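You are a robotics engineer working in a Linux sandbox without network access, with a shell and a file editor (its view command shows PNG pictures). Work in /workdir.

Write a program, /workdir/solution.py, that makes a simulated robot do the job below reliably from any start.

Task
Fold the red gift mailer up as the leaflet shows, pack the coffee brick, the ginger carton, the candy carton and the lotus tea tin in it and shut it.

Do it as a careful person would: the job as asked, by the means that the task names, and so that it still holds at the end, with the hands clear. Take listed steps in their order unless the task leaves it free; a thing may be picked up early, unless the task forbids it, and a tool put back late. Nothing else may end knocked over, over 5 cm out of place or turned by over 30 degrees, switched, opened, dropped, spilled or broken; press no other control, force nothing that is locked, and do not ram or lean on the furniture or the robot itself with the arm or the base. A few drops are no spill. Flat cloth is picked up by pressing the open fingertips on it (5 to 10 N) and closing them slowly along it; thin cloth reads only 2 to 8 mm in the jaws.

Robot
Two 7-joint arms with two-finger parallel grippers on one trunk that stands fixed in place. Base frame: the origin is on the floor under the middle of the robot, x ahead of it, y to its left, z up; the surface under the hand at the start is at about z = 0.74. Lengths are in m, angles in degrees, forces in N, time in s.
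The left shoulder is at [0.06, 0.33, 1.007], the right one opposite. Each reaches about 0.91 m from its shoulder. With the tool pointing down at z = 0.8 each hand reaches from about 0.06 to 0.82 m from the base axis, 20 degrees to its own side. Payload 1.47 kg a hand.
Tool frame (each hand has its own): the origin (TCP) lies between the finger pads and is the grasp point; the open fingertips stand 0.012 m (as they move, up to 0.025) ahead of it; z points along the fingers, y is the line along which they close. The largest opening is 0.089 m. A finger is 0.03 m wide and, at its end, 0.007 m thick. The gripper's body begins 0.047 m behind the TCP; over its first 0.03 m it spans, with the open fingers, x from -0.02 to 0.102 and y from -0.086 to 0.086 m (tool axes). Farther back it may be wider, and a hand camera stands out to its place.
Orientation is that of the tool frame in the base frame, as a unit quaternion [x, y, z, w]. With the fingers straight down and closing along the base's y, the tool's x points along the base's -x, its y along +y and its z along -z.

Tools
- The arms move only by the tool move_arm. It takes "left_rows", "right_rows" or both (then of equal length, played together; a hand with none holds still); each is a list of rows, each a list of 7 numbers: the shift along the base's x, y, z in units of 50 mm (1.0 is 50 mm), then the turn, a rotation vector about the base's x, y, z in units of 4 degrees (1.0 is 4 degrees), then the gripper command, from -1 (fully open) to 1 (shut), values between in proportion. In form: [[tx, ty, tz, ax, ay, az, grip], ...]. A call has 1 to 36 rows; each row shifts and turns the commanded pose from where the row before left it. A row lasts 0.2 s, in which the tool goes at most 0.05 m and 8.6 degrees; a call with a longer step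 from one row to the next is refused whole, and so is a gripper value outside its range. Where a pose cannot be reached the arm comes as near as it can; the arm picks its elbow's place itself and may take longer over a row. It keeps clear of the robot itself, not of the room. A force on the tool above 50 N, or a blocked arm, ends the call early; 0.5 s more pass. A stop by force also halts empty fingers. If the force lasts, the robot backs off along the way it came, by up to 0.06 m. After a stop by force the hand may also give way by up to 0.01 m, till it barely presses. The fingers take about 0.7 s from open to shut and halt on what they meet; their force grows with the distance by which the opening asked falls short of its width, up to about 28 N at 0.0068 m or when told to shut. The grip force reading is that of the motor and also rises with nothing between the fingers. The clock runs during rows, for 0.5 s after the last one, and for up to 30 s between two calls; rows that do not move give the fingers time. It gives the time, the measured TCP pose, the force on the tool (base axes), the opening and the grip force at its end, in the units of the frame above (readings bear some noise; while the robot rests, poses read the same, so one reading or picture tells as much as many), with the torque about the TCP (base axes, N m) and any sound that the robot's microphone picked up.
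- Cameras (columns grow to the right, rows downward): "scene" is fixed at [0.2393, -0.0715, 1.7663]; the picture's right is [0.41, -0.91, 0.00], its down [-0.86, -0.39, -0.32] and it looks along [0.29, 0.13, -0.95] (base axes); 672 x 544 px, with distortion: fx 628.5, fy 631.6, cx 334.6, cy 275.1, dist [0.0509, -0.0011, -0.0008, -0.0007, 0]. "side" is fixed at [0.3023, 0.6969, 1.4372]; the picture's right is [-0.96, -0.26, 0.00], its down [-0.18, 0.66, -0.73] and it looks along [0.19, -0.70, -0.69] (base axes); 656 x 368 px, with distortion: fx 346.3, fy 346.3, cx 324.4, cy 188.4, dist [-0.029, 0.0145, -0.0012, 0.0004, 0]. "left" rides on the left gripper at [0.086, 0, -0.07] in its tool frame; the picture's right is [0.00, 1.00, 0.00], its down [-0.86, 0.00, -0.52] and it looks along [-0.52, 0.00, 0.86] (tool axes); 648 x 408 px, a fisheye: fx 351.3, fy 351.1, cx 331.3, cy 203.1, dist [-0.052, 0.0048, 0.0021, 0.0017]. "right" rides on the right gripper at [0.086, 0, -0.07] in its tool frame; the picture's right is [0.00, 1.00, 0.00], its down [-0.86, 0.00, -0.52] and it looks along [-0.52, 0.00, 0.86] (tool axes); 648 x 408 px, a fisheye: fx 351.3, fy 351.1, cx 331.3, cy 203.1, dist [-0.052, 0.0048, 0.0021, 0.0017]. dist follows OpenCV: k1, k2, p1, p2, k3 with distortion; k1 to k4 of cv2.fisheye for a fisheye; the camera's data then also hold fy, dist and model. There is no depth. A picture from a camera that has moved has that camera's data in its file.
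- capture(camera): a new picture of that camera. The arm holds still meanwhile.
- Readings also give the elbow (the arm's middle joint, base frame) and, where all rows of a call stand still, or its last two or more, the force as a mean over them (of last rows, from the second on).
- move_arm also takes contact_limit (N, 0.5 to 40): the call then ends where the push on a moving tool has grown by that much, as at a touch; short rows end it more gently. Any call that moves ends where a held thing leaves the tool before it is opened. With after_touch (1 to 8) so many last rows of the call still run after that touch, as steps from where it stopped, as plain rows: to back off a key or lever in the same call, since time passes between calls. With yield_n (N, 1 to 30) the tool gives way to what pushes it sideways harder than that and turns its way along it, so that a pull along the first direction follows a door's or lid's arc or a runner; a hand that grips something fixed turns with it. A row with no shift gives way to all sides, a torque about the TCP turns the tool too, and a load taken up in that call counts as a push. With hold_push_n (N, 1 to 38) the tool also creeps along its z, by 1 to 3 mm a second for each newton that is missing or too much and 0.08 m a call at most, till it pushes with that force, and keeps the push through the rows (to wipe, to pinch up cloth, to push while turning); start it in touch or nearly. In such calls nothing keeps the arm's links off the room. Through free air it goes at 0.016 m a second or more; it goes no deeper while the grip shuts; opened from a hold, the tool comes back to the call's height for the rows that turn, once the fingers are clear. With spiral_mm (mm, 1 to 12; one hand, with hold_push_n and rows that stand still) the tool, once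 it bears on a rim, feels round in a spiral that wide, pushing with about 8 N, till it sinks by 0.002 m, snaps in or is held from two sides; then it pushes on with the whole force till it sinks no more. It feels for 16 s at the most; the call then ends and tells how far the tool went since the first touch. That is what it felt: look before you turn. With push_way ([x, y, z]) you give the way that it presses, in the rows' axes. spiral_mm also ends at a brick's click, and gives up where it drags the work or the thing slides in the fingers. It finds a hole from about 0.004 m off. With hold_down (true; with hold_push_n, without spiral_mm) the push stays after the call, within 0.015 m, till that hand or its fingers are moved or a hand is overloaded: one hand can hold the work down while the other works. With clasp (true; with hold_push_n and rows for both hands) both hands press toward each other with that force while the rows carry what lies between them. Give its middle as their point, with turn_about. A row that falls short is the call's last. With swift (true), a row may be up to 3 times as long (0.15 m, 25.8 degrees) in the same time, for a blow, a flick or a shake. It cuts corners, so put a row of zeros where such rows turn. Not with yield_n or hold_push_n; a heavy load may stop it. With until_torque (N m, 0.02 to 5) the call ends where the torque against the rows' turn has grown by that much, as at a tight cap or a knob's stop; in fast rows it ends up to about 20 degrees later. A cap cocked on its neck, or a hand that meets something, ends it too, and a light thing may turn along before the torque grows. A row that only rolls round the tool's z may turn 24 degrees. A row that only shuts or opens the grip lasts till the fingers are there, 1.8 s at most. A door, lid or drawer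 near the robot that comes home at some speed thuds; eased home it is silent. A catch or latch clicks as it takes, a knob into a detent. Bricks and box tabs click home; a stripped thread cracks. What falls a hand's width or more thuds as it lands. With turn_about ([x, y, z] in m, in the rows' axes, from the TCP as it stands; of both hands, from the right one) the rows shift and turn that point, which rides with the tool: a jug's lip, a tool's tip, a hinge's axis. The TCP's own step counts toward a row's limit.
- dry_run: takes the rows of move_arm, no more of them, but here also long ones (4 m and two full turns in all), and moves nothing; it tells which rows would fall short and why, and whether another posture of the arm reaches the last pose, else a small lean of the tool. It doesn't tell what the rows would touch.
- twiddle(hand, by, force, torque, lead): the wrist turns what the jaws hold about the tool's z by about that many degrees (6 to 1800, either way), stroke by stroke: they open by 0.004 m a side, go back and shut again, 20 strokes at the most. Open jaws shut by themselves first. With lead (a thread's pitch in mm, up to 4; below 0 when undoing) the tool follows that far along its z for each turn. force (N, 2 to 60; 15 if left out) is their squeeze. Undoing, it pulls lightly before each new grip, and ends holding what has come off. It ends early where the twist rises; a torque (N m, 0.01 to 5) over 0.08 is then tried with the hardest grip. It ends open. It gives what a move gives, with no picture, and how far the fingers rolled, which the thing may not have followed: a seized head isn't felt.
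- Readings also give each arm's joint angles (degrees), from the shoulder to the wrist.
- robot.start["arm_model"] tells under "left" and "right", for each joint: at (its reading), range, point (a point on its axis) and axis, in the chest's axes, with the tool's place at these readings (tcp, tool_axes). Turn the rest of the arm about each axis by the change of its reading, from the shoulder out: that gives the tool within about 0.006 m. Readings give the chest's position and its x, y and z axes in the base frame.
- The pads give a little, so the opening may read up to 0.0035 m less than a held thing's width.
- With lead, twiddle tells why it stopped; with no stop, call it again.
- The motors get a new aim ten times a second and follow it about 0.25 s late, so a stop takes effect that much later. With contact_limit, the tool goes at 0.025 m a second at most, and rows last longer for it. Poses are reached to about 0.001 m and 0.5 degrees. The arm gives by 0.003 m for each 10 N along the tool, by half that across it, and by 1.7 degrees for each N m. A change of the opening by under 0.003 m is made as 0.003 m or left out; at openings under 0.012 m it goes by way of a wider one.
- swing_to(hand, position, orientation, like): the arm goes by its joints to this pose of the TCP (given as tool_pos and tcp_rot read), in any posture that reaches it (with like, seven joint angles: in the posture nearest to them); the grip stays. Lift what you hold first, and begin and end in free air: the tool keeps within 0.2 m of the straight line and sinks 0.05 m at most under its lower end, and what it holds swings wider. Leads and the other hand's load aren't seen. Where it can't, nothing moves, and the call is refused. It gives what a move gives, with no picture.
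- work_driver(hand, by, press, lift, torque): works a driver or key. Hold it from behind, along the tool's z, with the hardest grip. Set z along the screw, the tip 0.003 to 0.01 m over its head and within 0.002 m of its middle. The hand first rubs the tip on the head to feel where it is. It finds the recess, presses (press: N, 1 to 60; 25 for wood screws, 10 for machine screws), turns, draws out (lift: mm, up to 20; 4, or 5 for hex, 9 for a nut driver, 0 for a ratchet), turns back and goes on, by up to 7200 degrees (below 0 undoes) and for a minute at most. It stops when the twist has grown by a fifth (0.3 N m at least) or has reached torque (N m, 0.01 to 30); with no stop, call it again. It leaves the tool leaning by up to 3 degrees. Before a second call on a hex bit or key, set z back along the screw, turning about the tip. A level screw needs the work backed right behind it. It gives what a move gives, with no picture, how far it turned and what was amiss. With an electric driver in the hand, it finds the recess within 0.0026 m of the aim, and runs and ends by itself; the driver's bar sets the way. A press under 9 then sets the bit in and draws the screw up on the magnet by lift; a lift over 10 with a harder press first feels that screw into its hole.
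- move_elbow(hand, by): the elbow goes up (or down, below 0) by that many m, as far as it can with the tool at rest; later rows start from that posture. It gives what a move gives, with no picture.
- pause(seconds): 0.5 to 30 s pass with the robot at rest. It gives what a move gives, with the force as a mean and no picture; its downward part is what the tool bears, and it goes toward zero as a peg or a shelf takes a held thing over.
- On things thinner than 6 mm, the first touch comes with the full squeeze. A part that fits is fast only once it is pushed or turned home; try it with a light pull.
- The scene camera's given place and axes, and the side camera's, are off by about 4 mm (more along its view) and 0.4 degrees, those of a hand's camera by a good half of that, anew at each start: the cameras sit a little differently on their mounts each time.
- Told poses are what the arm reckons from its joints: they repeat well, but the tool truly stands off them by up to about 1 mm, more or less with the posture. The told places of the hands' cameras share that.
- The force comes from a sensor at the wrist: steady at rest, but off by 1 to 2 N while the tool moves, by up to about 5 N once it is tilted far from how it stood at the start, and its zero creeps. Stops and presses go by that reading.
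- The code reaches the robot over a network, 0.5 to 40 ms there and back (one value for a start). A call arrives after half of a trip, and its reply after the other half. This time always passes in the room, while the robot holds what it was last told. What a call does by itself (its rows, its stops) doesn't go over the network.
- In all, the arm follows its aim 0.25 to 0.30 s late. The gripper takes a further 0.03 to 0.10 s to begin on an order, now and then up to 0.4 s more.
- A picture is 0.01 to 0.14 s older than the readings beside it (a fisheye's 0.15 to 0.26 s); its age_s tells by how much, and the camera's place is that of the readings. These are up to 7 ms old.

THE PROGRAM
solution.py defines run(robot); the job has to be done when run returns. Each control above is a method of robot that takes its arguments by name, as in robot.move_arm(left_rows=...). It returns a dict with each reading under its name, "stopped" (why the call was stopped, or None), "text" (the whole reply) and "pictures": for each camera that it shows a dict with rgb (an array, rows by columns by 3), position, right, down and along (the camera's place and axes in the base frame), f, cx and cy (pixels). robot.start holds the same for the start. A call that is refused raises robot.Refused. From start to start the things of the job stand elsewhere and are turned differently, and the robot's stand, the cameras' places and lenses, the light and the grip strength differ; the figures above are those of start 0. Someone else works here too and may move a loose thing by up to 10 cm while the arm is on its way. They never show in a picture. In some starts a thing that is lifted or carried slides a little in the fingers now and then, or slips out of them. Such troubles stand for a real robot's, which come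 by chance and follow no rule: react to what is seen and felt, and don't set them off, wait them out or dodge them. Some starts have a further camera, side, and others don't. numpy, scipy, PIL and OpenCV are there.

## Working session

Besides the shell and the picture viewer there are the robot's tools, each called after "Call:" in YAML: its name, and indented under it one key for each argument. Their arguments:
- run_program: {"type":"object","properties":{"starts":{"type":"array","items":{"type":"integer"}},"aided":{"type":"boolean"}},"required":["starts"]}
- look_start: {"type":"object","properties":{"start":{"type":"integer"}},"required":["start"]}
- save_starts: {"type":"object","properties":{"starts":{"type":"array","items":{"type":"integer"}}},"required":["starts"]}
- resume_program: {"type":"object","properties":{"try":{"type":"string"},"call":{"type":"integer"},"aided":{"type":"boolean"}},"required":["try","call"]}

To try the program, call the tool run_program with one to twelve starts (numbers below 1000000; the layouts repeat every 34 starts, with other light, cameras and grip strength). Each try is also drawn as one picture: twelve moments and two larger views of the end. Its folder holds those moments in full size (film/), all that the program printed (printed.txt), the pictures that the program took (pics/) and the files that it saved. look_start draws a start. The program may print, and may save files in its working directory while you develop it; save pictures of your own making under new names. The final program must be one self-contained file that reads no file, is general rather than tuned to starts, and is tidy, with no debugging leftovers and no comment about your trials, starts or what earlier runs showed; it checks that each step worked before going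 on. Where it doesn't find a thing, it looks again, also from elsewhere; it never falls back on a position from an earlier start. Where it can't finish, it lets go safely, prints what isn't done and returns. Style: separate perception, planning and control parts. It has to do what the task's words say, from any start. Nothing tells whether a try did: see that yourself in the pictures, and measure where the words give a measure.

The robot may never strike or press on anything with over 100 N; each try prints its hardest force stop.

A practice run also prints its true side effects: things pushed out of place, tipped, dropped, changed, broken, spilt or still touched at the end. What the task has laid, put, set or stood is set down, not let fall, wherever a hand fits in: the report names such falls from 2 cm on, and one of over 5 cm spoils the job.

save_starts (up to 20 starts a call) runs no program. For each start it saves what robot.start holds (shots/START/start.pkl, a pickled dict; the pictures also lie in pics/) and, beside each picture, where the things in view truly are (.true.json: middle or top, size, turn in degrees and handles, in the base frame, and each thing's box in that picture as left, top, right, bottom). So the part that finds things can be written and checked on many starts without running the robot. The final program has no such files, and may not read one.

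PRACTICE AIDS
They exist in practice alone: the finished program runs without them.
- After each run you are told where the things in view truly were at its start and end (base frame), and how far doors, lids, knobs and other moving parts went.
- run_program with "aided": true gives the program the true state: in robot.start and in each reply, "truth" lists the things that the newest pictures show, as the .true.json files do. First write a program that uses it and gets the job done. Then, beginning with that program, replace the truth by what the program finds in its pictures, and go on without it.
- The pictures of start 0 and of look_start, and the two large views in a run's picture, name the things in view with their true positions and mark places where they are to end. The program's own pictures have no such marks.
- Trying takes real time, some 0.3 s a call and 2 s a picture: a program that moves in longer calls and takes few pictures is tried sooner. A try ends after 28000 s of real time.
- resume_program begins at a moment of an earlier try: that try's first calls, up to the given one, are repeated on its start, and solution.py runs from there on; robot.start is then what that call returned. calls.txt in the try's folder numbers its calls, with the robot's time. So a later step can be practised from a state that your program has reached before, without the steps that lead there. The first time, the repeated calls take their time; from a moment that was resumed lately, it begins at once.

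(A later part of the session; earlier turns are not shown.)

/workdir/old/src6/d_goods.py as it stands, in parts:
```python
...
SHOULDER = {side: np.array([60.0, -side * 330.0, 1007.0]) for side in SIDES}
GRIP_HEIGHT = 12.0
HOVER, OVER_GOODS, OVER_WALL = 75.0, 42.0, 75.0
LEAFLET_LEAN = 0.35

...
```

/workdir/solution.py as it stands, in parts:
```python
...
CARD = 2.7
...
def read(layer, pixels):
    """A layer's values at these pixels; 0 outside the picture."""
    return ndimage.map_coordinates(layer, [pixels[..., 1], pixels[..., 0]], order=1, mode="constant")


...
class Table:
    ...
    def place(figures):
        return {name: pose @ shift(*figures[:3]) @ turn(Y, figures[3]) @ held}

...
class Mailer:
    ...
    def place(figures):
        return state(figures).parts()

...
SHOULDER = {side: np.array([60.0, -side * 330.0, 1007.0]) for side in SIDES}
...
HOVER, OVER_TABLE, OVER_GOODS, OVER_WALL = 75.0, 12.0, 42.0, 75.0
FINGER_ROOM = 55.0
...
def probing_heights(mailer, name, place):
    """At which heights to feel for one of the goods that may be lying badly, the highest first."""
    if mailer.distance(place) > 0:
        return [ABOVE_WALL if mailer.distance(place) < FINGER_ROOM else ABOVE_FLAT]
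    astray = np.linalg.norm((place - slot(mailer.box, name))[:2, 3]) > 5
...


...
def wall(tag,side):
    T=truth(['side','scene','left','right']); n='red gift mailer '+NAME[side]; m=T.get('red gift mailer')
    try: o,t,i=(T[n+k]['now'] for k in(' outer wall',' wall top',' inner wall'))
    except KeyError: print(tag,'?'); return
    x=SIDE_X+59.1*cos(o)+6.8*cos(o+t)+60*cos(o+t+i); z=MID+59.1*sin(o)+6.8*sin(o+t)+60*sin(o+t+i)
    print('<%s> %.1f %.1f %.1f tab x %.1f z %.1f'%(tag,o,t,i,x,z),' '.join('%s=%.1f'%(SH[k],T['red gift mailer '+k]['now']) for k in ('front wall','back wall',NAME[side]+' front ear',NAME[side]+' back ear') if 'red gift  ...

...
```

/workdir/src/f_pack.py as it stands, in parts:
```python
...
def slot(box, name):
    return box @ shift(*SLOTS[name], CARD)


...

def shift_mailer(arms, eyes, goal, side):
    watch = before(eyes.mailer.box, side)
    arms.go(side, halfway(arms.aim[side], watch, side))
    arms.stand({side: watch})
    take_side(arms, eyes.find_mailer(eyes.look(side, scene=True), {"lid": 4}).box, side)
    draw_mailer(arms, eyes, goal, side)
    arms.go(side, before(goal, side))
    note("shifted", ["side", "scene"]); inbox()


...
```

```bash
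cd /workdir; python - <<'EOF'
def sub(path, old, new):
    s=open(path).read(); assert s.count(old)==1,(path,old,s.count(old)); open(path,'w').write(s.replace(old,new))
D='src/d_goods.py'
sub(D,'GRIP_HEIGHT, ABOVE_FLAT, ABOVE_WALL = 12.0, 30.0, 65.0\n','GRIP_HEIGHT = 12.0\nABOVE_FLOOR, ABOVE_FLAT, ABOVE_WALL = 8.0, 30.0, 65.0\n')
sub(D,'''    astray = np.linalg.norm((place - slot(mailer.box, name))[:2, 3]) > 5
    return [ABOVE_WALL, ABOVE_FLAT + CARD] + [GRIP_HEIGHT - CARD] * int(astray)
''','''    astray = np.linalg.norm((place - slot(mailer.box, name))[:2, 3]) > 5
    return [ABOVE_WALL, ABOVE_FLAT + CARD] + ([ABOVE_FLOOR] if astray else [])
''')
sub('src/f_pack.py','''def shift_mailer(arms, eyes, goal, side):
''','''def shift_mailer(arms, eyes, goal, side):
    """Look at the tray, take it by a side wall and slide it to a place."""
''')
EOF
python dev/final.py && python -m py_compile solution.py && diff old/final_v3.py solution.py
```

```text
undefined set() unused {'run'}
lines 2060 longest 124
624a625,632
>     def way_to(self, place):
>         """The shortest way from the finished tray to a place, in the mailer's frame; endless before it is finished."""
>         spot = apply(inverse(self.box), place[:3, 3])[:2]
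>         return spot - np.clip(spot, (-SIDE_X, -WALL_Y), (SIDE_X, WALL_Y)) if ("outer", LEFT) in self.angles else np.inf
> 
>     def distance(self, place):
>         return np.linalg.norm(self.way_to(place))
> 
626c634
<         """How far the nearest of the points is from the walls and the open lid, once these stand."""
---
>         """How far a hand's points are from the walls and the open lid, once these stand; none if astride a wall."""
630c638,642
<         walls = np.maximum(np.abs(np.maximum(np.abs(x) - EAR_X, np.abs(y) - WALL_Y)) - 2, z - WALL_HEIGHT - CARD)
---
>         if len(set(self.contains(points[z < WALL_HEIGHT - 5]))) > 1:
>             return -np.inf
>         across, along = np.abs(x) - EAR_X, np.abs(y) - WALL_Y
>         walls = np.where(across > along, np.abs(across) - STRIP / 2 - MID, np.abs(along) - MID)
>         walls = np.maximum(walls, z - WALL_HEIGHT - CARD)
632c644
<         lid = np.max([np.abs(x) - 145, LID_Y - y, y - 290, np.abs(z) - 3], 0)
---
>         lid = np.max([np.abs(x) - 145, LID_Y - y, y - 290, z - 3, -60 - z], 0)
742,746d753
<     def sees_inside(self, name, views):
<         """Whether one of the goods shows anywhere in the mailer."""
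<         points = GRID[self.mailer.contains(GRID)] + 35 * Z
<         return max(view.at(view.like[name], points).sum() for view in views) * CELL ** 2 > 0.45 * np.prod(GOODS[name][:2])
< 
930c937,938
< GRIP_HEIGHT, ABOVE_FLAT = 12.0, 31.5
---
> GRIP_HEIGHT = 12.0
> ABOVE_FLOOR, ABOVE_FLAT, ABOVE_WALL = 8.0, 30.0, 65.0
931a940
> FINGER_ROOM = 55.0
966,967c975,976
<     def __init__(self, name, direction, lean, height=GRIP_HEIGHT):
<         self.name, self.direction, self.lean = name, direction, lean
---
>     def __init__(self, name, direction, lean, height=GRIP_HEIGHT, play=24):
>         self.name, self.direction, self.lean, self.play, self.failures = name, direction, lean, play, 0
969c978
<         self.opening = min(FULL_GAP, self.width + (24 if height < ABOVE_FLAT else 36))
---
>         self.opening = min(FULL_GAP, self.width + play)
978c987
<         if not -10 <= bearing(pose, side) < 230:
---
>         if self.failures > 1 or not -10 <= bearing(pose, side) < 230:
985a995,998
> def directions_for(name):
>     return range(0, 360, 30 if name == "lotus tea tin" else 90)
> 
> 
987,988c1000
<     directions = range(0, 360, 30 if name == "lotus tea tin" else 90)
<     return [Grip(name, direction, lean) for direction in directions for lean in (0, -12, 12, -25, 25, 40)]
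---
>     return [Grip(name, direction, lean) for direction in directions_for(name) for lean in (0, -12, 12, -25, 25, 40)]
996a1009,1017
> def probing_grips(name, directions, height):
>     """Grips in which the fingertips stay above a height all the way shut."""
>     def spare(direction, lean):
>         return finger_reach(18) - finger_reach(Grip(name, direction, lean).width) + abs(lean) / 4
> 
>     return [Grip(name, direction, lean, height + spare(direction, lean), play)
>             for direction in directions for lean in (0, -12, 12) for play in (36, 24, 12)]
> 
> 
1002c1023
<                key=lambda grip: margins[grip] - 0.2 * (grip.width + abs(grip.lean))
---
>                key=lambda grip: margins[grip] + grip.play - 0.2 * (grip.width + abs(grip.lean))
1037a1059
>         grip.failures += 1
1062c1084,1089
<     return OVER_WALL if eyes.mailer.contains(way[0]) and eyes.mailer.angles else OVER_GOODS if crosses else OVER_TABLE
---
>     return OVER_WALL if eyes.mailer.distance(poses[0]) < FINGER_ROOM else OVER_GOODS if crosses else OVER_TABLE
> 
> 
> def at_gate(box, pose, side):
>     """A pose shifted level to the place beside the tray from which the way in is clear of the lid."""
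>     return moved_to(pose, apply(box, (side * 270, -50, pose[2, 3] - TABLE)))
1081c1108
<         arms.feel({side: raised(goal, -28)}, 3)
---
>         arms.feel({side: raised(goal, -ABOVE_WALL)}, 3)
1118c1145,1146
<     if not carry(arms, eyes, grip, side, here, halfway(here, there, side), there, raised(goal @ grip.pose, 8)):
---
>     out = [here, at_gate(eyes.mailer.box, here, side)] if height == OVER_WALL else [here]
>     if not carry(arms, eyes, grip, side, *out, halfway(out[-1], there, side), there, raised(goal @ grip.pose, 8)):
1145,1148c1173,1176
< def take_heap(arms, eyes, name, side):
<     """Shut the fingers just above the height of flat goods; the grip, if a thing sticks up there."""
<     for directions in ((90, 270), (0, 180)):
<         grip = best_grip(eyes, [Grip(name, direction, 0, ABOVE_FLAT) for direction in directions], side)
---
> def take_heap(arms, eyes, name, side, height):
>     """Shut the fingers at a height over the place of one of the goods; the grip, if the thing reaches up there."""
>     for directions in ((90, 270), [direction for direction in directions_for(name) if direction % 180 != 90]):
>         grip = best_grip(eyes, probing_grips(name, directions, height), side)
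1152,1153c1180,1181
<         above = raised(pose, 50)
<         arms.go(side, (halfway(arms.aim[side], above, side), grip.opening), above, settle=1)
---
>         high = raised(pose, 190 - height)
>         arms.go(side, (halfway(arms.aim[side], high, side), grip.opening), high, raised(pose, HOVER), settle=1)
1160c1188
<         arms.go(side, above)
---
>         arms.go(side, high)
1178a1207,1214
> def probing_heights(mailer, name, place):
>     """At which heights to feel for one of the goods that may be lying badly, the highest first."""
>     if mailer.distance(place) > 0:
>         return [ABOVE_WALL if mailer.distance(place) < FINGER_ROOM else ABOVE_FLAT]
>     astray = np.linalg.norm((place - slot(mailer.box, name))[:2, 3]) > 5
>     return [ABOVE_WALL, ABOVE_FLAT + CARD] + ([ABOVE_FLOOR] if astray else [])
> 
> 
1180,1181c1216,1218
<     """Find one of the goods that slipped or was moved, and lay it flat if it stands on its edge or on another."""
<     for _ in range(5):
---
>     """Find one of the goods that slipped or was moved and lay it flat on the table; in the tray it may have to stay."""
>     probed = None
>     for _ in range(7):
1188,1189c1225,1235
<         grip = take_heap(arms, eyes, name, side)
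<         if grip is None:
---
>         if probed is not None and np.linalg.norm((heap - probed)[:3, 3]) < 5:
>             return
>         grips = (take_heap(arms, eyes, name, side, height) for height in probing_heights(eyes.mailer, name, heap))
>         grip, probed = next(filter(None, grips), None), None
>         if grip:
>             on_edge = grip.width < GOODS[name][2] + 8
>             if put_aside(arms, eyes, grip, side, ground_needed(eyes.mailer.box, eyes.mailer.box)) and on_edge:
>                 tip_over(arms, eyes.goods[name], grip, side)
>         elif eyes.mailer.distance(heap) == 0:
>             probed = heap
>         elif not make_room(arms, eyes, name):
1191,1193d1236
<         on_edge = grip.width < GOODS[name][2] + 8
<         if put_aside(arms, eyes, grip, side, ground_needed(eyes.mailer.box, eyes.mailer.box)) and on_edge:
<             tip_over(arms, eyes.goods[name], grip, side)
1646a1690,1699
> def draw_mailer(arms, eyes, goal, side):
>     """Slide the folded tray, with what is in it, to a place by its pinched side wall and let go."""
>     for name, place in eyes.goods.items():
>         if eyes.mailer.contains(place[:3, 3]):
>             eyes.goods[name] = goal @ inverse(eyes.mailer.box) @ place
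>     eyes.mailer.box = goal
>     arms.go(side, on_side(goal, side), pace=15, settle=1)
>     leave(arms, side)
> 
> 
1723,1725c1776,1777
<     eyes.mailer = Mailer(PACKING, {**eyes.mailer.angles, **rolled(LEFT)})
<     arms.go(RIGHT, on_side(PACKING, RIGHT), pace=15, settle=1)
<     leave(arms, RIGHT)
---
>     eyes.mailer.angles.update(rolled(LEFT))
>     draw_mailer(arms, eyes, PACKING, RIGHT)
1754a1807,1825
> def shift_mailer(arms, eyes, goal, side):
>     """Look at the tray, take it by a side wall and slide it to a place."""
>     watch = before(eyes.mailer.box, side)
>     arms.go(side, halfway(arms.aim[side], watch, side))
>     arms.stand({side: watch})
>     take_side(arms, eyes.find_mailer(eyes.look(side, scene=True), {"lid": 4}).box, side)
>     draw_mailer(arms, eyes, goal, side)
>     arms.go(side, before(goal, side))
> 
> 
> def make_room(arms, eyes, name):
>     """Draw the tray away from one of the goods if that lies against it; tells whether it did."""
>     if not 0 < eyes.mailer.distance(eyes.goods[name]) < FINGER_ROOM:
>         return False
>     away = -FINGER_ROOM * unit(eyes.mailer.way_to(eyes.goods[name]))
>     shift_mailer(arms, eyes, eyes.mailer.box @ shift(*away), RIGHT if away[0] > 0 else LEFT)
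>     return True
> 
> 
1756,1758c1827,1828
<     """Look into the mailer for one of the goods; tells whether it can stay as it lies."""
<     box, last = eyes.mailer.box, eyes.goods[name]
<     stand = box @ tool((side * 100, -20, 175), leaning(side * 35), -side * X)
---
>     """Look into the mailer; tells whether one of the goods lies in its slot."""
>     stand = eyes.mailer.box @ tool((side * 100, -20, 175), leaning(side * 35), -side * X)
1761,1764c1831,1843
<     eyes.goods[name] = slot(box, name)
<     if eyes.sees_packed(name, views):
<         return True
<     if eyes.find_goods(name, views, box):
---
>     return eyes.sees_packed(name, views)
> 
> 
> def put_in(arms, eyes, grip, side):
>     """Carry a gripped thing round the lid and set it in its slot; tells whether it lies there."""
>     name, box, start = grip.name, eyes.mailer.box, arms.aim[side]
>     x, y, z = apply(inverse(box), start[:3, 3])
>     outside = moved_to(start, apply(box, (side * max(side * x, 290), min(y, 120), z)))
>     gate = at_gate(box, moved_to(in_slot(box, grip, side), start[:3, 3]), side)
>     height = carrying_height(eyes, name, start, outside, gate)
>     way = [raised(pose, height) for pose in (start, outside, halfway(outside, gate, side), gate)]
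>     gate = raised(gate, max(height, OVER_GOODS))
>     if not carry(arms, eyes, grip, side, *way, gate):
1766,1771c1845,1853
<     if eyes.sees_inside(name, views):
<         return True
<     eyes.goods[name] = last
<     arms.go(side, raised(stand, 90))
<     recover(arms, eyes, name, side)
<     return False
---
>     slide = slide_in_hand(eyes.look(side), name, arms.pose(side), inverse(grip.pose))
>     box = eyes.find_mailer(eyes.look(-side, scene=True), {"lid": 4}).box
>     goal = shift(*-slide * unit(in_slot(box, grip, side)[:3, 0] * (1, 1, 0))) @ in_slot(box, grip, side)
>     above = raised(goal, OVER_WALL - CARD)
>     if not carry(arms, eyes, grip, side, raised(gate, above[2, 3] - gate[2, 3]), above, raised(goal, 30)):
>         return False
>     set_down(arms, grip, side, goal, grip.width + 6)
>     eyes.goods[name] = slot(box, name)
>     return look_inside(arms, eyes, name, side)
1775,1781c1857,1858
<     """Take one of the goods round the lid and set it in its slot; tells whether it is packed."""
<     def outside(pose):
<         x, y, z = apply(inverse(box), pose[:3, 3])
<         return moved_to(pose, apply(box, (side * max(side * x, 290), -30 if inside else min(y, 120), z)))
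< 
<     box, inside = eyes.mailer.box, eyes.mailer.contains(eyes.goods[name][:3, 3])
<     gate = box @ tool((side * 300, -60, 160), -Z, side * -0.5 * X - Y)
---
>     """Take one of the goods and put it in, or else bring it where it can be taken; tells whether it is in the mailer."""
>     gate = eyes.mailer.box @ tool((side * 300, -60, 160), -Z, side * -0.5 * X - Y)
1784,1786c1861,1865
<     grip = take(arms, eyes, packing_grips(name), side)
<     if grip is None:
<         if park(arms, eyes, name, ground_needed(TRAY, TRAY)):
---
>     if eyes.mailer.distance(eyes.goods[name]) > 0:
>         grip = take(arms, eyes, packing_grips(name), side)
>         if grip is None:
>             require(make_room(arms, eyes, name) or park(arms, eyes, name, ground_needed(TRAY, TRAY)),
>                     f"no grip fits the {name}")
1788,1804c1867,1868
<         require(inside, f"no grip fits the {name}")
<         return True
<     start = arms.aim[side]
<     gate = moved_to(in_slot(box, grip, side), apply(box, (side * 270, -50, start[2, 3] - TABLE)))
<     height = carrying_height(eyes, name, start, outside(start), gate)
<     way = [raised(pose, height) for pose in (start, outside(start), halfway(outside(start), gate, side), gate)]
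<     gate = raised(gate, max(height, OVER_GOODS))
<     if carry(arms, eyes, grip, side, *way, gate):
<         slide = slide_in_hand(eyes.look(side), name, arms.pose(side), inverse(grip.pose))
<         box = eyes.find_mailer(eyes.look(-side, scene=True), {"lid": 4}).box
<         goal = shift(*-slide * unit(in_slot(box, grip, side)[:3, 0] * (1, 1, 0))) @ in_slot(box, grip, side)
<         above = raised(goal, OVER_WALL - CARD)
<         if carry(arms, eyes, grip, side, raised(gate, above[2, 3] - gate[2, 3]), above, raised(goal, 30)):
<             set_down(arms, grip, side, goal, grip.width + 6)
<             eyes.goods[name] = slot(box, name)
<     if inside or distance_to(eyes.goods[name][None, :3, 3], box, (2 * SIDE_X, 2 * WALL_Y, WALL_HEIGHT)) < 50:
<         return look_inside(arms, eyes, name, side)
---
>         if put_in(arms, eyes, grip, side):
>             return True
1806c1870
<     return False
---
>     return eyes.mailer.distance(eyes.goods[name]) == 0
1916c1980
< def tuck_flaps_in(arms, eyes):
---
> def look_at_lid(arms, eyes):
1918a1983,1991
>     require(mailer.angles["lid"] < 15, "the lid does not stand open")
>     return mailer
> 
> 
> def tuck_flaps_in(arms, eyes):
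>     mailer = look_at_lid(arms, eyes)
>     if apart(mailer.box, PACKING) > 30:
>         shift_mailer(arms, eyes, PACKING, side_of(mailer.box))
>         mailer = look_at_lid(arms, eyes)
1920d1992
<     require(lid < 15, "the lid does not stand open")
```

```bash
cd /workdir && grep -n "astride" -r src | head -20 && ls old runs | tail -40 && wc -l solution.py
```

```text
src/b_vision.py:424:        """How far a hand's points are from the walls and the open lid, once these stand; none if astride a wall."""
src/f_fold.py:251:    """The fingers astride a side wall, with their pads this far from the mailer's middle."""
073_start133
074_start133
075_start133
076_start133
077_start133
078_start133
079_start133
080_start133
081_start133
082_start133
083_start134
083_start135
083_start136
083_start137
083_start138
083_start139
083_start140
083_start141
083_start142
083_start143
083_start144
083_start167
084_start145
084_start146
084_start147
084_start148
084_start149
084_start150
084_start151
084_start152
084_start153
084_start154
084_start155
085_start61
086_start61
087_start61
088_start61
089_start61
090_start55
091_start55
2059 solution.py
```

```bash
cd /workdir && sed -n 415,450p src/b_vision.py
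```

```text
    def way_to(self, place):
        """The shortest way from the finished tray to a place, in the mailer's frame; endless before it is finished."""
        spot = apply(inverse(self.box), place[:3, 3])[:2]
        return spot - np.clip(spot, (-SIDE_X, -WALL_Y), (SIDE_X, WALL_Y)) if ("outer", LEFT) in self.angles else np.inf

    def distance(self, place):
        return np.linalg.norm(self.way_to(place))

    def clearance(self, points):
        """How far a hand's points are from the walls and the open lid, once these stand; none if astride a wall."""
        if not self.angles:
            return np.inf
        x, y, z = apply(inverse(self.box), points).T
        if len(set(self.contains(points[z < WALL_HEIGHT - 5]))) > 1:
            return -np.inf
        across, along = np.abs(x) - EAR_X, np.abs(y) - WALL_Y
        walls = np.where(across > along, np.abs(across) - STRIP / 2 - MID, np.abs(along) - MID)
        walls = np.maximum(walls, z - WALL_HEIGHT - CARD)
        x, y, z = apply(inverse(self.parts()["lid"]), points).T
        lid = np.max([np.abs(x) - 145, LID_Y - y, y - 290, z - 3, -60 - z], 0)
        return min(walls.min(), lid.min())


def likeliest(views, mailer, panel, angles):
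    """The one of a crease's angles with which the mailer's silhouette fits best; of equals, the first."""
    merits = [silhouette_match(views, MAILER_FACES[1::2], mailer_parts(mailer.box, {**mailer.angles, panel: angle}))
              for angle in angles]
    log("   likeliest", panel, angles, np.array(merits) - merits[0])
    return next(angle for angle, merit in zip(angles, merits) if merit > max(merits) - 12)


def fit_mailer(views, mailer, loose, mounts=None):
    """The mailer as the pictures show it; loose tells by how much which creases may be off."""
    def state(figures):
        return Mailer(on_table(*figures[:3]), {**mailer.angles, **dict(zip(loose, figures[3:]))})
```

```bash
cd /workdir && python - <<'EOF'
p='src/b_vision.py'
s=open(p).read()
s=s.replace('''"""How far a hand's points are from the walls and the open lid, once these stand; none if astride a wall."""''','''"""How far a hand's points are from the standing walls and the open lid; below zero if astride a wall."""''')
open(p,'w').write(s)
EOF
python dev/final.py; python -m py_compile solution.py && cp solution.py old/final_v4.py && rm -rf old/src10 && cp -r src old/src10; head -40 solution.py; grep -n "def log" -A6 solution.py
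```

```text
undefined set() unused {'run'}
lines 2060 longest 124
"""Fold the red gift mailer, pack the four goods in it and shut it.

Lengths are in mm and angles in degrees; poses are 4 x 4 matrices in the base frame.
"""
from contextlib import suppress
from functools import partial

import cv2
import numpy as np
from scipy import ndimage
from scipy.spatial.transform import Rotation

# ======================================================================================
# Geometry
# ======================================================================================

X, Y, Z = np.eye(3)
TABLE = 740.0
LEFT, RIGHT = -1, 1
SIDES = (LEFT, RIGHT)
NAME = {LEFT: "left", RIGHT: "right"}


class Trouble(Exception):
    """A step did not work."""


class Slipped(Trouble):
    """A thing left the fingers that carried it."""


class Stuck(Trouble):
    """A step went wrong in a way that starting it anew would not mend."""


def require(condition, complaint):
    if not condition:
        raise Trouble(complaint)
```

Call:
run_program:
  starts: [156,157,158,159,160,161,162,163,164,165,166,168]

```text
start 156: the program ran to its end; ended at 586 s after 389 calls; force stops 0; side effects: none; picture: runs/092_start156/film.png
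truly, at the start (base frame, m): red gift mailer middle [0.536, 0.018, 0.741], turned -114.0 degrees; coffee brick middle [0.492, 0.373, 0.753], turned -122.0 degrees; red gift mailer inside top [0.54, 0.016, 0.743], turned -114.0 degrees; ginger carton middle [0.718, 0.335, 0.752], turned 178.0 degrees; candy carton middle [0.541, -0.317, 0.751], turned -49.0 degrees; lotus tea tin middle [0.709, -0.232, 0.753], turned 146.0 degrees; red gift mailer right back ear middle [0.566, -0.134, 0.741], turned to 0.0 degrees (shut 90.0, open 0.0); red gift mailer right lid wing middle [0.654, -0.159, 0.741], turned to 0.0 degrees (shut 90.0, open 0.0); red gift mailer right inner wall middle [0.456, -0.163, 0.741], turned to 0.0 degrees (shut 90.0, open 0.0); red gift mailer right wall top middle [0.469, -0.134, 0.741], turned to 0.0 degrees (shut 90.0, open 0.0); red gift mailer right outer wall middle [0.482, -0.104, 0.741], turned to -0.0 degrees (shut 90.0, open 0.0); red gift mailer back wall middle [0.619, -0.019, 0.741], turned to -0.0 degrees (shut 90.0, open 0.0); red gift mailer lid middle [0.699, -0.055, 0.741], turned to -0.0 degrees (shut 90.0, open 0.0); red gift mailer right front ear middle [0.404, -0.062, 0.741], turned to -0.0 degrees (shut 90.0, open 0.0); red gift mailer left front ear middle [0.507, 0.17, 0.741], turned to -0.0 degrees (shut 90.0, open 0.0); red gift mailer tuck flap middle [0.777, -0.09, 0.741], turned to -0.0 degrees (shut 90.0, open 0.0)
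truly, at the end (base frame, m): red gift mailer middle [0.531, 0.0, 0.741], turned -91.0 degrees; coffee brick middle [0.503, 0.036, 0.756], turned -91.0 degrees; red gift mailer inside top [0.535, 0.0, 0.743], turned -91.0 degrees; ginger carton middle [0.561, -0.039, 0.755], turned 90.0 degrees; candy carton middle [0.512, -0.047, 0.754], turned -90.0 degrees; lotus tea tin middle [0.564, 0.048, 0.756], turned 85.0 degrees; red gift mailer right wall top middle [0.529, -0.1, 0.8], turned to 91.7 degrees (shut 90.0, open 0.0); red gift mailer left wall top middle [0.533, 0.101, 0.8], turned to 92.8 degrees (shut 90.0, open 0.0); red gift mailer right front ear middle [0.495, -0.099, 0.77], turned to 89.5 degrees (shut 90.0, open 0.0); red gift mailer left front ear middle [0.499, 0.101, 0.77], turned to 89.5 degrees (shut 90.0, open 0.0); red gift mailer right outer wall middle [0.529, -0.103, 0.771], turned to 89.5 degrees (shut 90.0, open 0.0); red gift mailer left outer wall middle [0.533, 0.104, 0.771], turned to 89.5 degrees (shut 90.0, open 0.0); red gift mailer right lid wing middle [0.529, -0.092, 0.776], turned to 88.9 degrees (shut 90.0, open 0.0); red gift mailer left lid wing middle [0.533, 0.093, 0.776], turned to 88.9 degrees (shut 90.0, open 0.0); red gift mailer right inner wall middle [0.529, -0.096, 0.771], turned to 87.6 degrees (shut 90.0, open 0.0); red gift mailer left inner wall middle [0.533, 0.097, 0.771], turned to 86.5 degrees (shut 90.0, open 0.0)
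truly, parts that move: red gift mailer right back ear turns from 90 (shut) to 0 (open) degrees: 0 at the start, -6.1 to 152.8 on the way, 89.5 at the end; red gift mailer right lid wing turns from 90 (shut) to 0 (open) degrees: 0 at the start, -0.4 to 92.2 on the way, 88.9 at the end; red gift mailer right inner wall turns from 90 (shut) to 0 (open) degrees: 0 at the start, 0 to 110.1 on the way, 87.6 at the end; red gift mailer right wall top turns from 90 (shut) to 0 (open) degrees: 0 at the start, 0 to 98.2 on the way, 91.7 at the end; red gift mailer right outer wall turns from 90 (shut) to 0 (open) degrees: -0 at the start, -0 to 90.5 on the way, 89.5 at the end; red gift mailer back wall turns from 90 (shut) to 0 (open) degrees: -0 at the start, -0.7 to 106 on the way, 91.2 at the end; red gift mailer lid turns from 90 (shut) to 0 (open) degrees: -0 at the start, -28.5 to 91 on the way, 91 at the end; red gift mailer right front ear turns from 90 (shut) to 0 (open) degrees: -0 at the start, -28.3 to 157 on the way, 89.5 at the end
The mailer is folded, packed and shut.

start 157: the program ran to its end; ended at 592 s after 399 calls; force stops 0; side effects: none; picture: runs/092_start157/film.png
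truly, at the start (base frame, m): red gift mailer middle [0.407, -0.114, 0.741], turned -84.0 degrees; coffee brick middle [0.576, 0.189, 0.753], turned -169.0 degrees; red gift mailer inside top [0.411, -0.114, 0.743], turned -84.0 degrees; ginger carton middle [0.682, 0.158, 0.752], turned -165.0 degrees; candy carton middle [0.494, -0.417, 0.751], turned 68.0 degrees; lotus tea tin middle [0.721, -0.353, 0.753], turned -41.0 degrees; red gift mailer left inner wall middle [0.387, 0.083, 0.741], turned to 0.0 degrees (shut 90.0, open 0.0); red gift mailer left wall top middle [0.39, 0.051, 0.741], turned to 0.0 degrees (shut 90.0, open 0.0); red gift mailer left back ear middle [0.482, 0.021, 0.741], turned to 0.0 degrees (shut 90.0, open 0.0); red gift mailer left outer wall middle [0.393, 0.018, 0.741], turned to -0.0 degrees (shut 90.0, open 0.0); red gift mailer left lid wing middle [0.574, 0.017, 0.741], turned to 0.0 degrees (shut 90.0, open 0.0); red gift mailer left front ear middle [0.306, 0.003, 0.741], turned to -0.0 degrees (shut 90.0, open 0.0); red gift mailer right inner wall middle [0.427, -0.311, 0.741], turned to 0.0 degrees (shut 90.0, open 0.0); red gift mailer right wall top middle [0.424, -0.279, 0.741], turned to 0.0 degrees (shut 90.0, open 0.0); red gift mailer right outer wall middle [0.42, -0.247, 0.741], turned to -0.0 degrees (shut 90.0, open 0.0); red gift mailer back wall middle [0.496, -0.105, 0.741], turned to -0.0 degrees (shut 90.0, open 0.0)
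truly, at the end (base frame, m): red gift mailer middle [0.533, 0.0, 0.741], turned -90.0 degrees; coffee brick middle [0.507, 0.035, 0.756], turned -89.0 degrees; red gift mailer inside top [0.537, 0.0, 0.743], turned -90.0 degrees; ginger carton middle [0.566, -0.039, 0.755], turned -90.0 degrees; candy carton middle [0.515, -0.048, 0.754], turned 91.0 degrees; lotus tea tin middle [0.564, 0.048, 0.756], turned 20.0 degrees; red gift mailer right wall top middle [0.534, -0.101, 0.8], turned to 92.1 degrees (shut 90.0, open 0.0); red gift mailer left wall top middle [0.533, 0.1, 0.8], turned to 92.9 degrees (shut 90.0, open 0.0); red gift mailer right front ear middle [0.5, -0.101, 0.77], turned to 89.5 degrees (shut 90.0, open 0.0); red gift mailer left front ear middle [0.499, 0.099, 0.77], turned to 89.5 degrees (shut 90.0, open 0.0); red gift mailer right outer wall middle [0.534, -0.104, 0.771], turned to 89.5 degrees (shut 90.0, open 0.0); red gift mailer right lid wing middle [0.534, -0.093, 0.776], turned to 88.9 degrees (shut 90.0, open 0.0); red gift mailer left outer wall middle [0.533, 0.103, 0.771], turned to 89.5 degrees (shut 90.0, open 0.0); red gift mailer left lid wing middle [0.533, 0.092, 0.776], turned to 88.9 degrees (shut 90.0, open 0.0); red gift mailer right inner wall middle [0.534, -0.097, 0.771], turned to 87.2 degrees (shut 90.0, open 0.0); red gift mailer left inner wall middle [0.533, 0.096, 0.771], turned to 86.4 degrees (shut 90.0, open 0.0)
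truly, parts that move: red gift mailer left inner wall turns from 90 (shut) to 0 (open) degrees: 0 at the start, 0 to 110.1 on the way, 86.4 at the end; red gift mailer left wall top turns from 90 (shut) to 0 (open) degrees: 0 at the start, 0 to 98.2 on the way, 92.9 at the end; red gift mailer left back ear turns from 90 (shut) to 0 (open) degrees: 0 at the start, -1.3 to 153.5 on the way, 89.5 at the end; red gift mailer left outer wall turns from 90 (shut) to 0 (open) degrees: -0 at the start, -0 to 90.5 on the way, 89.5 at the end; red gift mailer left lid wing turns from 90 (shut) to 0 (open) degrees: 0 at the start, -0.8 to 91.8 on the way, 88.9 at the end; red gift mailer left front ear turns from 90 (shut) to 0 (open) degrees: -0 at the start, -6.3 to 158.3 on the way, 89.5 at the end; red gift mailer right inner wall turns from 90 (shut) to 0 (open) degrees: 0 at the start, 0 to 110.2 on the way, 87.2 at the end; red gift mailer right wall top turns from 90 (shut) to 0 (open) degrees: 0 at the start, 0 to 98.2 on the way, 92.1 at the end
The mailer is folded, packed and shut.

start 158: the program ran to its end; ended at 618 s after 409 calls; force stops 0; side effects: none; picture: runs/092_start158/film.png
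truly, at the start (base frame, m): red gift mailer middle [0.555, -0.17, 0.741], turned -42.0 degrees; coffee brick middle [0.406, 0.084, 0.753], turned -19.0 degrees; red gift mailer inside top [0.558, -0.167, 0.743], turned -42.0 degrees; ginger carton middle [0.696, 0.277, 0.752], turned 114.0 degrees; candy carton middle [0.442, -0.392, 0.751], turned -70.0 degrees; lotus tea tin middle [0.565, -0.443, 0.753], turned -139.0 degrees; red gift mailer left back ear middle [0.52, -0.019, 0.741], turned to 0.0 degrees (shut 90.0, open 0.0); red gift mailer left inner wall middle [0.408, -0.038, 0.741], turned to 0.0 degrees (shut 90.0, open 0.0); red gift mailer left wall top middle [0.432, -0.059, 0.741], turned to 0.0 degrees (shut 90.0, open 0.0); red gift mailer left outer wall middle [0.456, -0.081, 0.741], turned to -0.0 degrees (shut 90.0, open 0.0); red gift mailer left lid wing middle [0.59, 0.04, 0.741], turned to 0.0 degrees (shut 90.0, open 0.0); red gift mailer left front ear middle [0.402, -0.151, 0.741], turned to -0.0 degrees (shut 90.0, open 0.0); red gift mailer back wall middle [0.615, -0.103, 0.741], turned to -0.0 degrees (shut 90.0, open 0.0); red gift mailer lid middle [0.674, -0.037, 0.741], turned to -0.0 degrees (shut 90.0, open 0.0); red gift mailer right front ear middle [0.591, -0.321, 0.741], turned to -0.0 degrees (shut 90.0, open 0.0); red gift mailer front wall middle [0.495, -0.237, 0.741], turned to 0.0 degrees (shut 90.0, open 0.0)
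truly, at the end (base frame, m): red gift mailer middle [0.537, 0.0, 0.741], turned -90.0 degrees; coffee brick middle [0.509, 0.036, 0.756], turned -90.0 degrees; red gift mailer inside top [0.541, 0.0, 0.743], turned -90.0 degrees; ginger carton middle [0.566, -0.038, 0.755], turned 89.0 degrees; candy carton middle [0.516, -0.049, 0.754], turned -91.0 degrees; lotus tea tin middle [0.566, 0.048, 0.756], turned -80.0 degrees; red gift mailer right wall top middle [0.537, -0.1, 0.8], turned to 92.4 degrees (shut 90.0, open 0.0); red gift mailer left wall top middle [0.538, 0.101, 0.801], turned to 90.3 degrees (shut 90.0, open 0.0); red gift mailer left front ear middle [0.504, 0.101, 0.77], turned to 89.5 degrees (shut 90.0, open 0.0); red gift mailer right front ear middle [0.503, -0.1, 0.77], turned to 89.5 degrees (shut 90.0, open 0.0); red gift mailer right outer wall middle [0.537, -0.103, 0.771], turned to 89.5 degrees (shut 90.0, open 0.0); red gift mailer left outer wall middle [0.538, 0.104, 0.771], turned to 89.5 degrees (shut 90.0, open 0.0); red gift mailer right lid wing middle [0.537, -0.092, 0.776], turned to 88.9 degrees (shut 90.0, open 0.0); red gift mailer left lid wing middle [0.538, 0.093, 0.776], turned to 88.9 degrees (shut 90.0, open 0.0); red gift mailer left inner wall middle [0.538, 0.097, 0.771], turned to 89.1 degrees (shut 90.0, open 0.0); red gift mailer right inner wall middle [0.537, -0.096, 0.771], turned to 87.0 degrees (shut 90.0, open 0.0)
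truly, parts that move: red gift mailer left back ear turns from 90 (shut) to 0 (open) degrees: 0 at the start, -1.1 to 152.3 on the way, 89.5 at the end; red gift mailer left inner wall turns from 90 (shut) to 0 (open) degrees: 0 at the start, 0 to 110.8 on the way, 89.1 at the end; red gift mailer left wall top turns from 90 (shut) to 0 (open) degrees: 0 at the start, 0 to 98.2 on the way, 90.3 at the end; red gift mailer left outer wall turns from 90 (shut) to 0 (open) degrees: -0 at the start, -0 to 90.5 on the way, 89.5 at the end; red gift mailer left lid wing turns from 90 (shut) to 0 (open) degrees: 0 at the start, -0.3 to 91.7 on the way, 88.9 at the end; red gift mailer left front ear turns from 90 (shut) to 0 (open) degrees: -0 at the start, -6.8 to 158.1 on the way, 89.5 at the end; red gift mailer back wall turns from 90 (shut) to 0 (open) degrees: -0 at the start, -0.7 to 105.3 on the way, 91.1 at the end; red gift mailer lid turns from 90 (shut) to 0 (open) degrees: -0 at the start, -27.5 to 91.2 on the way, 91.2 at the end
The mailer is folded, packed and shut.

start 159: the program ran to its end; ended at 606 s after 388 calls; force stops 0; side effects: none; picture: runs/092_start159/film.png
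truly, at the start (base frame, m): red gift mailer middle [0.466, -0.122, 0.741], turned -82.0 degrees; coffee brick middle [0.506, 0.212, 0.753], turned 101.0 degrees; red gift mailer inside top [0.47, -0.122, 0.743], turned -82.0 degrees; ginger carton middle [0.431, 0.325, 0.752], turned 177.0 degrees; candy carton middle [0.388, -0.421, 0.751], turned 174.0 degrees; lotus tea tin middle [0.63, -0.454, 0.753], turned -176.0 degrees; red gift mailer right front ear middle [0.396, -0.26, 0.741], turned to -0.0 degrees (shut 90.0, open 0.0); red gift mailer right outer wall middle [0.484, -0.254, 0.741], turned to -0.0 degrees (shut 90.0, open 0.0); red gift mailer right wall top middle [0.489, -0.286, 0.741], turned to 0.0 degrees (shut 90.0, open 0.0); red gift mailer right inner wall middle [0.493, -0.318, 0.741], turned to 0.0 degrees (shut 90.0, open 0.0); red gift mailer front wall middle [0.377, -0.134, 0.741], turned to 0.0 degrees (shut 90.0, open 0.0); red gift mailer right back ear middle [0.571, -0.236, 0.741], turned to 0.0 degrees (shut 90.0, open 0.0); red gift mailer left inner wall middle [0.439, 0.074, 0.741], turned to 0.0 degrees (shut 90.0, open 0.0); red gift mailer left wall top middle [0.443, 0.042, 0.741], turned to 0.0 degrees (shut 90.0, open 0.0); red gift mailer left front ear middle [0.361, -0.009, 0.741], turned to -0.0 degrees (shut 90.0, open 0.0); red gift mailer left outer wall middle [0.448, 0.01, 0.741], turned to -0.0 degrees (shut 90.0, open 0.0)
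truly, at the end (base frame, m): red gift mailer middle [0.538, 0.0, 0.741], turned -91.0 degrees; coffee brick middle [0.508, 0.036, 0.756], turned 89.0 degrees; red gift mailer inside top [0.542, 0.0, 0.743], turned -91.0 degrees; ginger carton middle [0.567, -0.037, 0.755], turned -91.0 degrees; candy carton middle [0.516, -0.048, 0.754], turned 89.0 degrees; red gift mailer right wall top middle [0.537, -0.1, 0.801], turned to 88.9 degrees (shut 90.0, open 0.0); red gift mailer left wall top middle [0.539, 0.1, 0.801], turned to 90.3 degrees (shut 90.0, open 0.0); red gift mailer right front ear middle [0.503, -0.1, 0.77], turned to 89.5 degrees (shut 90.0, open 0.0); red gift mailer left front ear middle [0.504, 0.101, 0.77], turned to 89.5 degrees (shut 90.0, open 0.0); red gift mailer right outer wall middle [0.537, -0.103, 0.771], turned to 89.5 degrees (shut 90.0, open 0.0); red gift mailer right lid wing middle [0.537, -0.092, 0.776], turned to 88.9 degrees (shut 90.0, open 0.0); red gift mailer left outer wall middle [0.539, 0.104, 0.771], turned to 89.5 degrees (shut 90.0, open 0.0); red gift mailer left lid wing middle [0.538, 0.093, 0.776], turned to 88.9 degrees (shut 90.0, open 0.0); red gift mailer right inner wall middle [0.537, -0.096, 0.772], turned to 90.4 degrees (shut 90.0, open 0.0); red gift mailer left inner wall middle [0.538, 0.097, 0.771], turned to 89.0 degrees (shut 90.0, open 0.0); red gift mailer right back ear middle [0.57, -0.1, 0.769], turned to 89.5 degrees (shut 90.0, open 0.0)
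truly, parts that move: red gift mailer right front ear turns from 90 (shut) to 0 (open) degrees: -0 at the start, -28.4 to 155.9 on the way, 89.5 at the end; red gift mailer right outer wall turns from 90 (shut) to 0 (open) degrees: -0 at the start, -0 to 90.5 on the way, 89.5 at the end; red gift mailer right wall top turns from 90 (shut) to 0 (open) degrees: 0 at the start, 0 to 98 on the way, 88.9 at the end; red gift mailer right inner wall turns from 90 (shut) to 0 (open) degrees: 0 at the start, 0 to 110.2 on the way, 90.4 at the end; red gift mailer front wall turns from 90 (shut) to 0 (open) degrees: 0 at the start, 0 to 139.4 on the way, 89.2 at the end; red gift mailer right back ear turns from 90 (shut) to 0 (open) degrees: 0 at the start, -6.1 to 152.1 on the way, 89.5 at the end; red gift mailer left inner wall turns from 90 (shut) to 0 (open) degrees: 0 at the start, 0 to 110.4 on the way, 89 at the end; red gift mailer left wall top turns from 90 (shut) to 0 (open) degrees: 0 at the start, 0 to 97.9 on the way, 90.3 at the end
The mailer is folded, packed and shut.

start 160: the program ran to its end; ended at 591 s after 387 calls; force stops 0; side effects: none; picture: runs/092_start160/film.png
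truly, at the start (base frame, m): red gift mailer middle [0.451, 0.021, 0.741], turned -75.0 degrees; coffee brick middle [0.38, 0.369, 0.753], turned 24.0 degrees; red gift mailer inside top [0.455, 0.022, 0.743], turned -75.0 degrees; ginger carton middle [0.574, 0.324, 0.752], turned -27.0 degrees; candy carton middle [0.45, -0.324, 0.751], turned -6.0 degrees; lotus tea tin middle [0.648, -0.433, 0.753], turned -133.0 degrees; red gift mailer right front ear middle [0.399, -0.125, 0.741], turned to -0.0 degrees (shut 90.0, open 0.0); red gift mailer right wall top middle [0.495, -0.139, 0.741], turned to 0.0 degrees (shut 90.0, open 0.0); red gift mailer right outer wall middle [0.486, -0.107, 0.741], turned to -0.0 degrees (shut 90.0, open 0.0); red gift mailer right inner wall middle [0.504, -0.17, 0.741], turned to 0.0 degrees (shut 90.0, open 0.0); red gift mailer left wall top middle [0.407, 0.181, 0.741], turned to 0.0 degrees (shut 90.0, open 0.0); red gift mailer right back ear middle [0.57, -0.078, 0.741], turned to 0.0 degrees (shut 90.0, open 0.0); red gift mailer left outer wall middle [0.416, 0.149, 0.741], turned to -0.0 degrees (shut 90.0, open 0.0); red gift mailer left inner wall middle [0.399, 0.212, 0.741], turned to 0.0 degrees (shut 90.0, open 0.0); red gift mailer front wall middle [0.365, -0.003, 0.741], turned to 0.0 degrees (shut 90.0, open 0.0); red gift mailer left back ear middle [0.503, 0.167, 0.741], turned to 0.0 degrees (shut 90.0, open 0.0)
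truly, at the end (base frame, m): red gift mailer middle [0.537, -0.001, 0.741], turned -91.0 degrees; coffee brick middle [0.511, 0.035, 0.756], turned -91.0 degrees; red gift mailer inside top [0.541, -0.001, 0.743], turned -91.0 degrees; ginger carton middle [0.566, -0.039, 0.755], turned -91.0 degrees; candy carton middle [0.518, -0.048, 0.754], turned -91.0 degrees; lotus tea tin middle [0.569, 0.046, 0.756], turned -75.0 degrees; red gift mailer right wall top middle [0.536, -0.101, 0.8], turned to 91.9 degrees (shut 90.0, open 0.0); red gift mailer left wall top middle [0.539, 0.1, 0.8], turned to 92.6 degrees (shut 90.0, open 0.0); red gift mailer right front ear middle [0.502, -0.1, 0.77], turned to 89.5 degrees (shut 90.0, open 0.0); red gift mailer left front ear middle [0.505, 0.1, 0.77], turned to 89.5 degrees (shut 90.0, open 0.0); red gift mailer right outer wall middle [0.536, -0.104, 0.771], turned to 89.5 degrees (shut 90.0, open 0.0); red gift mailer right lid wing middle [0.536, -0.093, 0.776], turned to 88.9 degrees (shut 90.0, open 0.0); red gift mailer left outer wall middle [0.539, 0.103, 0.771], turned to 89.5 degrees (shut 90.0, open 0.0); red gift mailer left lid wing middle [0.539, 0.092, 0.776], turned to 88.9 degrees (shut 90.0, open 0.0); red gift mailer right inner wall middle [0.536, -0.097, 0.771], turned to 87.4 degrees (shut 90.0, open 0.0); red gift mailer left inner wall middle [0.539, 0.096, 0.771], turned to 86.7 degrees (shut 90.0, open 0.0)
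truly, parts that move: red gift mailer right front ear turns from 90 (shut) to 0 (open) degrees: -0 at the start, -29 to 156.5 on the way, 89.5 at the end; red gift mailer right wall top turns from 90 (shut) to 0 (open) degrees: 0 at the start, 0 to 98.1 on the way, 91.9 at the end; red gift mailer right outer wall turns from 90 (shut) to 0 (open) degrees: -0 at the start, -0 to 90.5 on the way, 89.5 at the end; red gift mailer right inner wall turns from 90 (shut) to 0 (open) degrees: 0 at the start, 0 to 110.5 on the way, 87.4 at the end; red gift mailer left wall top turns from 90 (shut) to 0 (open) degrees: 0 at the start, 0 to 98 on the way, 92.6 at the end; red gift mailer right back ear turns from 90 (shut) to 0 (open) degrees: 0 at the start, -4.5 to 151.4 on the way, 89.5 at the end; red gift mailer left outer wall turns from 90 (shut) to 0 (open) degrees: -0 at the start, -0.1 to 90.5 on the way, 89.5 at the end; red gift mailer left inner wall turns from 90 (shut) to 0 (open) degrees: 0 at the start, 0 to 109.5 on the way, 86.7 at the end
The mailer is folded, packed and shut.

start 161: the program ran to its end; ended at 580 s after 389 calls; force stops 0; side effects: none; picture: runs/092_start161/film.png
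truly, at the start (base frame, m): red gift mailer middle [0.501, 0.06, 0.741], turned -158.0 degrees; coffee brick middle [0.339, 0.284, 0.753], turned 180.0 degrees; red gift mailer inside top [0.503, 0.056, 0.743], turned -158.0 degrees; ginger carton middle [0.399, 0.426, 0.752], turned -108.0 degrees; candy carton middle [0.329, -0.306, 0.751], turned 53.0 degrees; lotus tea tin middle [0.642, -0.284, 0.753], turned 95.0 degrees; red gift mailer right lid wing middle [0.462, -0.149, 0.741], turned to 0.0 degrees (shut 90.0, open 0.0); red gift mailer lid middle [0.568, -0.106, 0.741], turned to -0.0 degrees (shut 90.0, open 0.0); red gift mailer right back ear middle [0.417, -0.07, 0.741], turned to 0.0 degrees (shut 90.0, open 0.0); red gift mailer back wall middle [0.535, -0.024, 0.741], turned to -0.0 degrees (shut 90.0, open 0.0); red gift mailer tuck flap middle [0.599, -0.185, 0.741], turned to -0.0 degrees (shut 90.0, open 0.0); red gift mailer right outer wall middle [0.378, 0.01, 0.741], turned to -0.0 degrees (shut 90.0, open 0.0); red gift mailer left lid wing middle [0.674, -0.065, 0.741], turned to 0.0 degrees (shut 90.0, open 0.0); red gift mailer right wall top middle [0.347, -0.002, 0.741], turned to 0.0 degrees (shut 90.0, open 0.0); red gift mailer left back ear middle [0.652, 0.025, 0.741], turned to 0.0 degrees (shut 90.0, open 0.0); red gift mailer right inner wall middle [0.317, -0.014, 0.741], turned to 0.0 degrees (shut 90.0, open 0.0)
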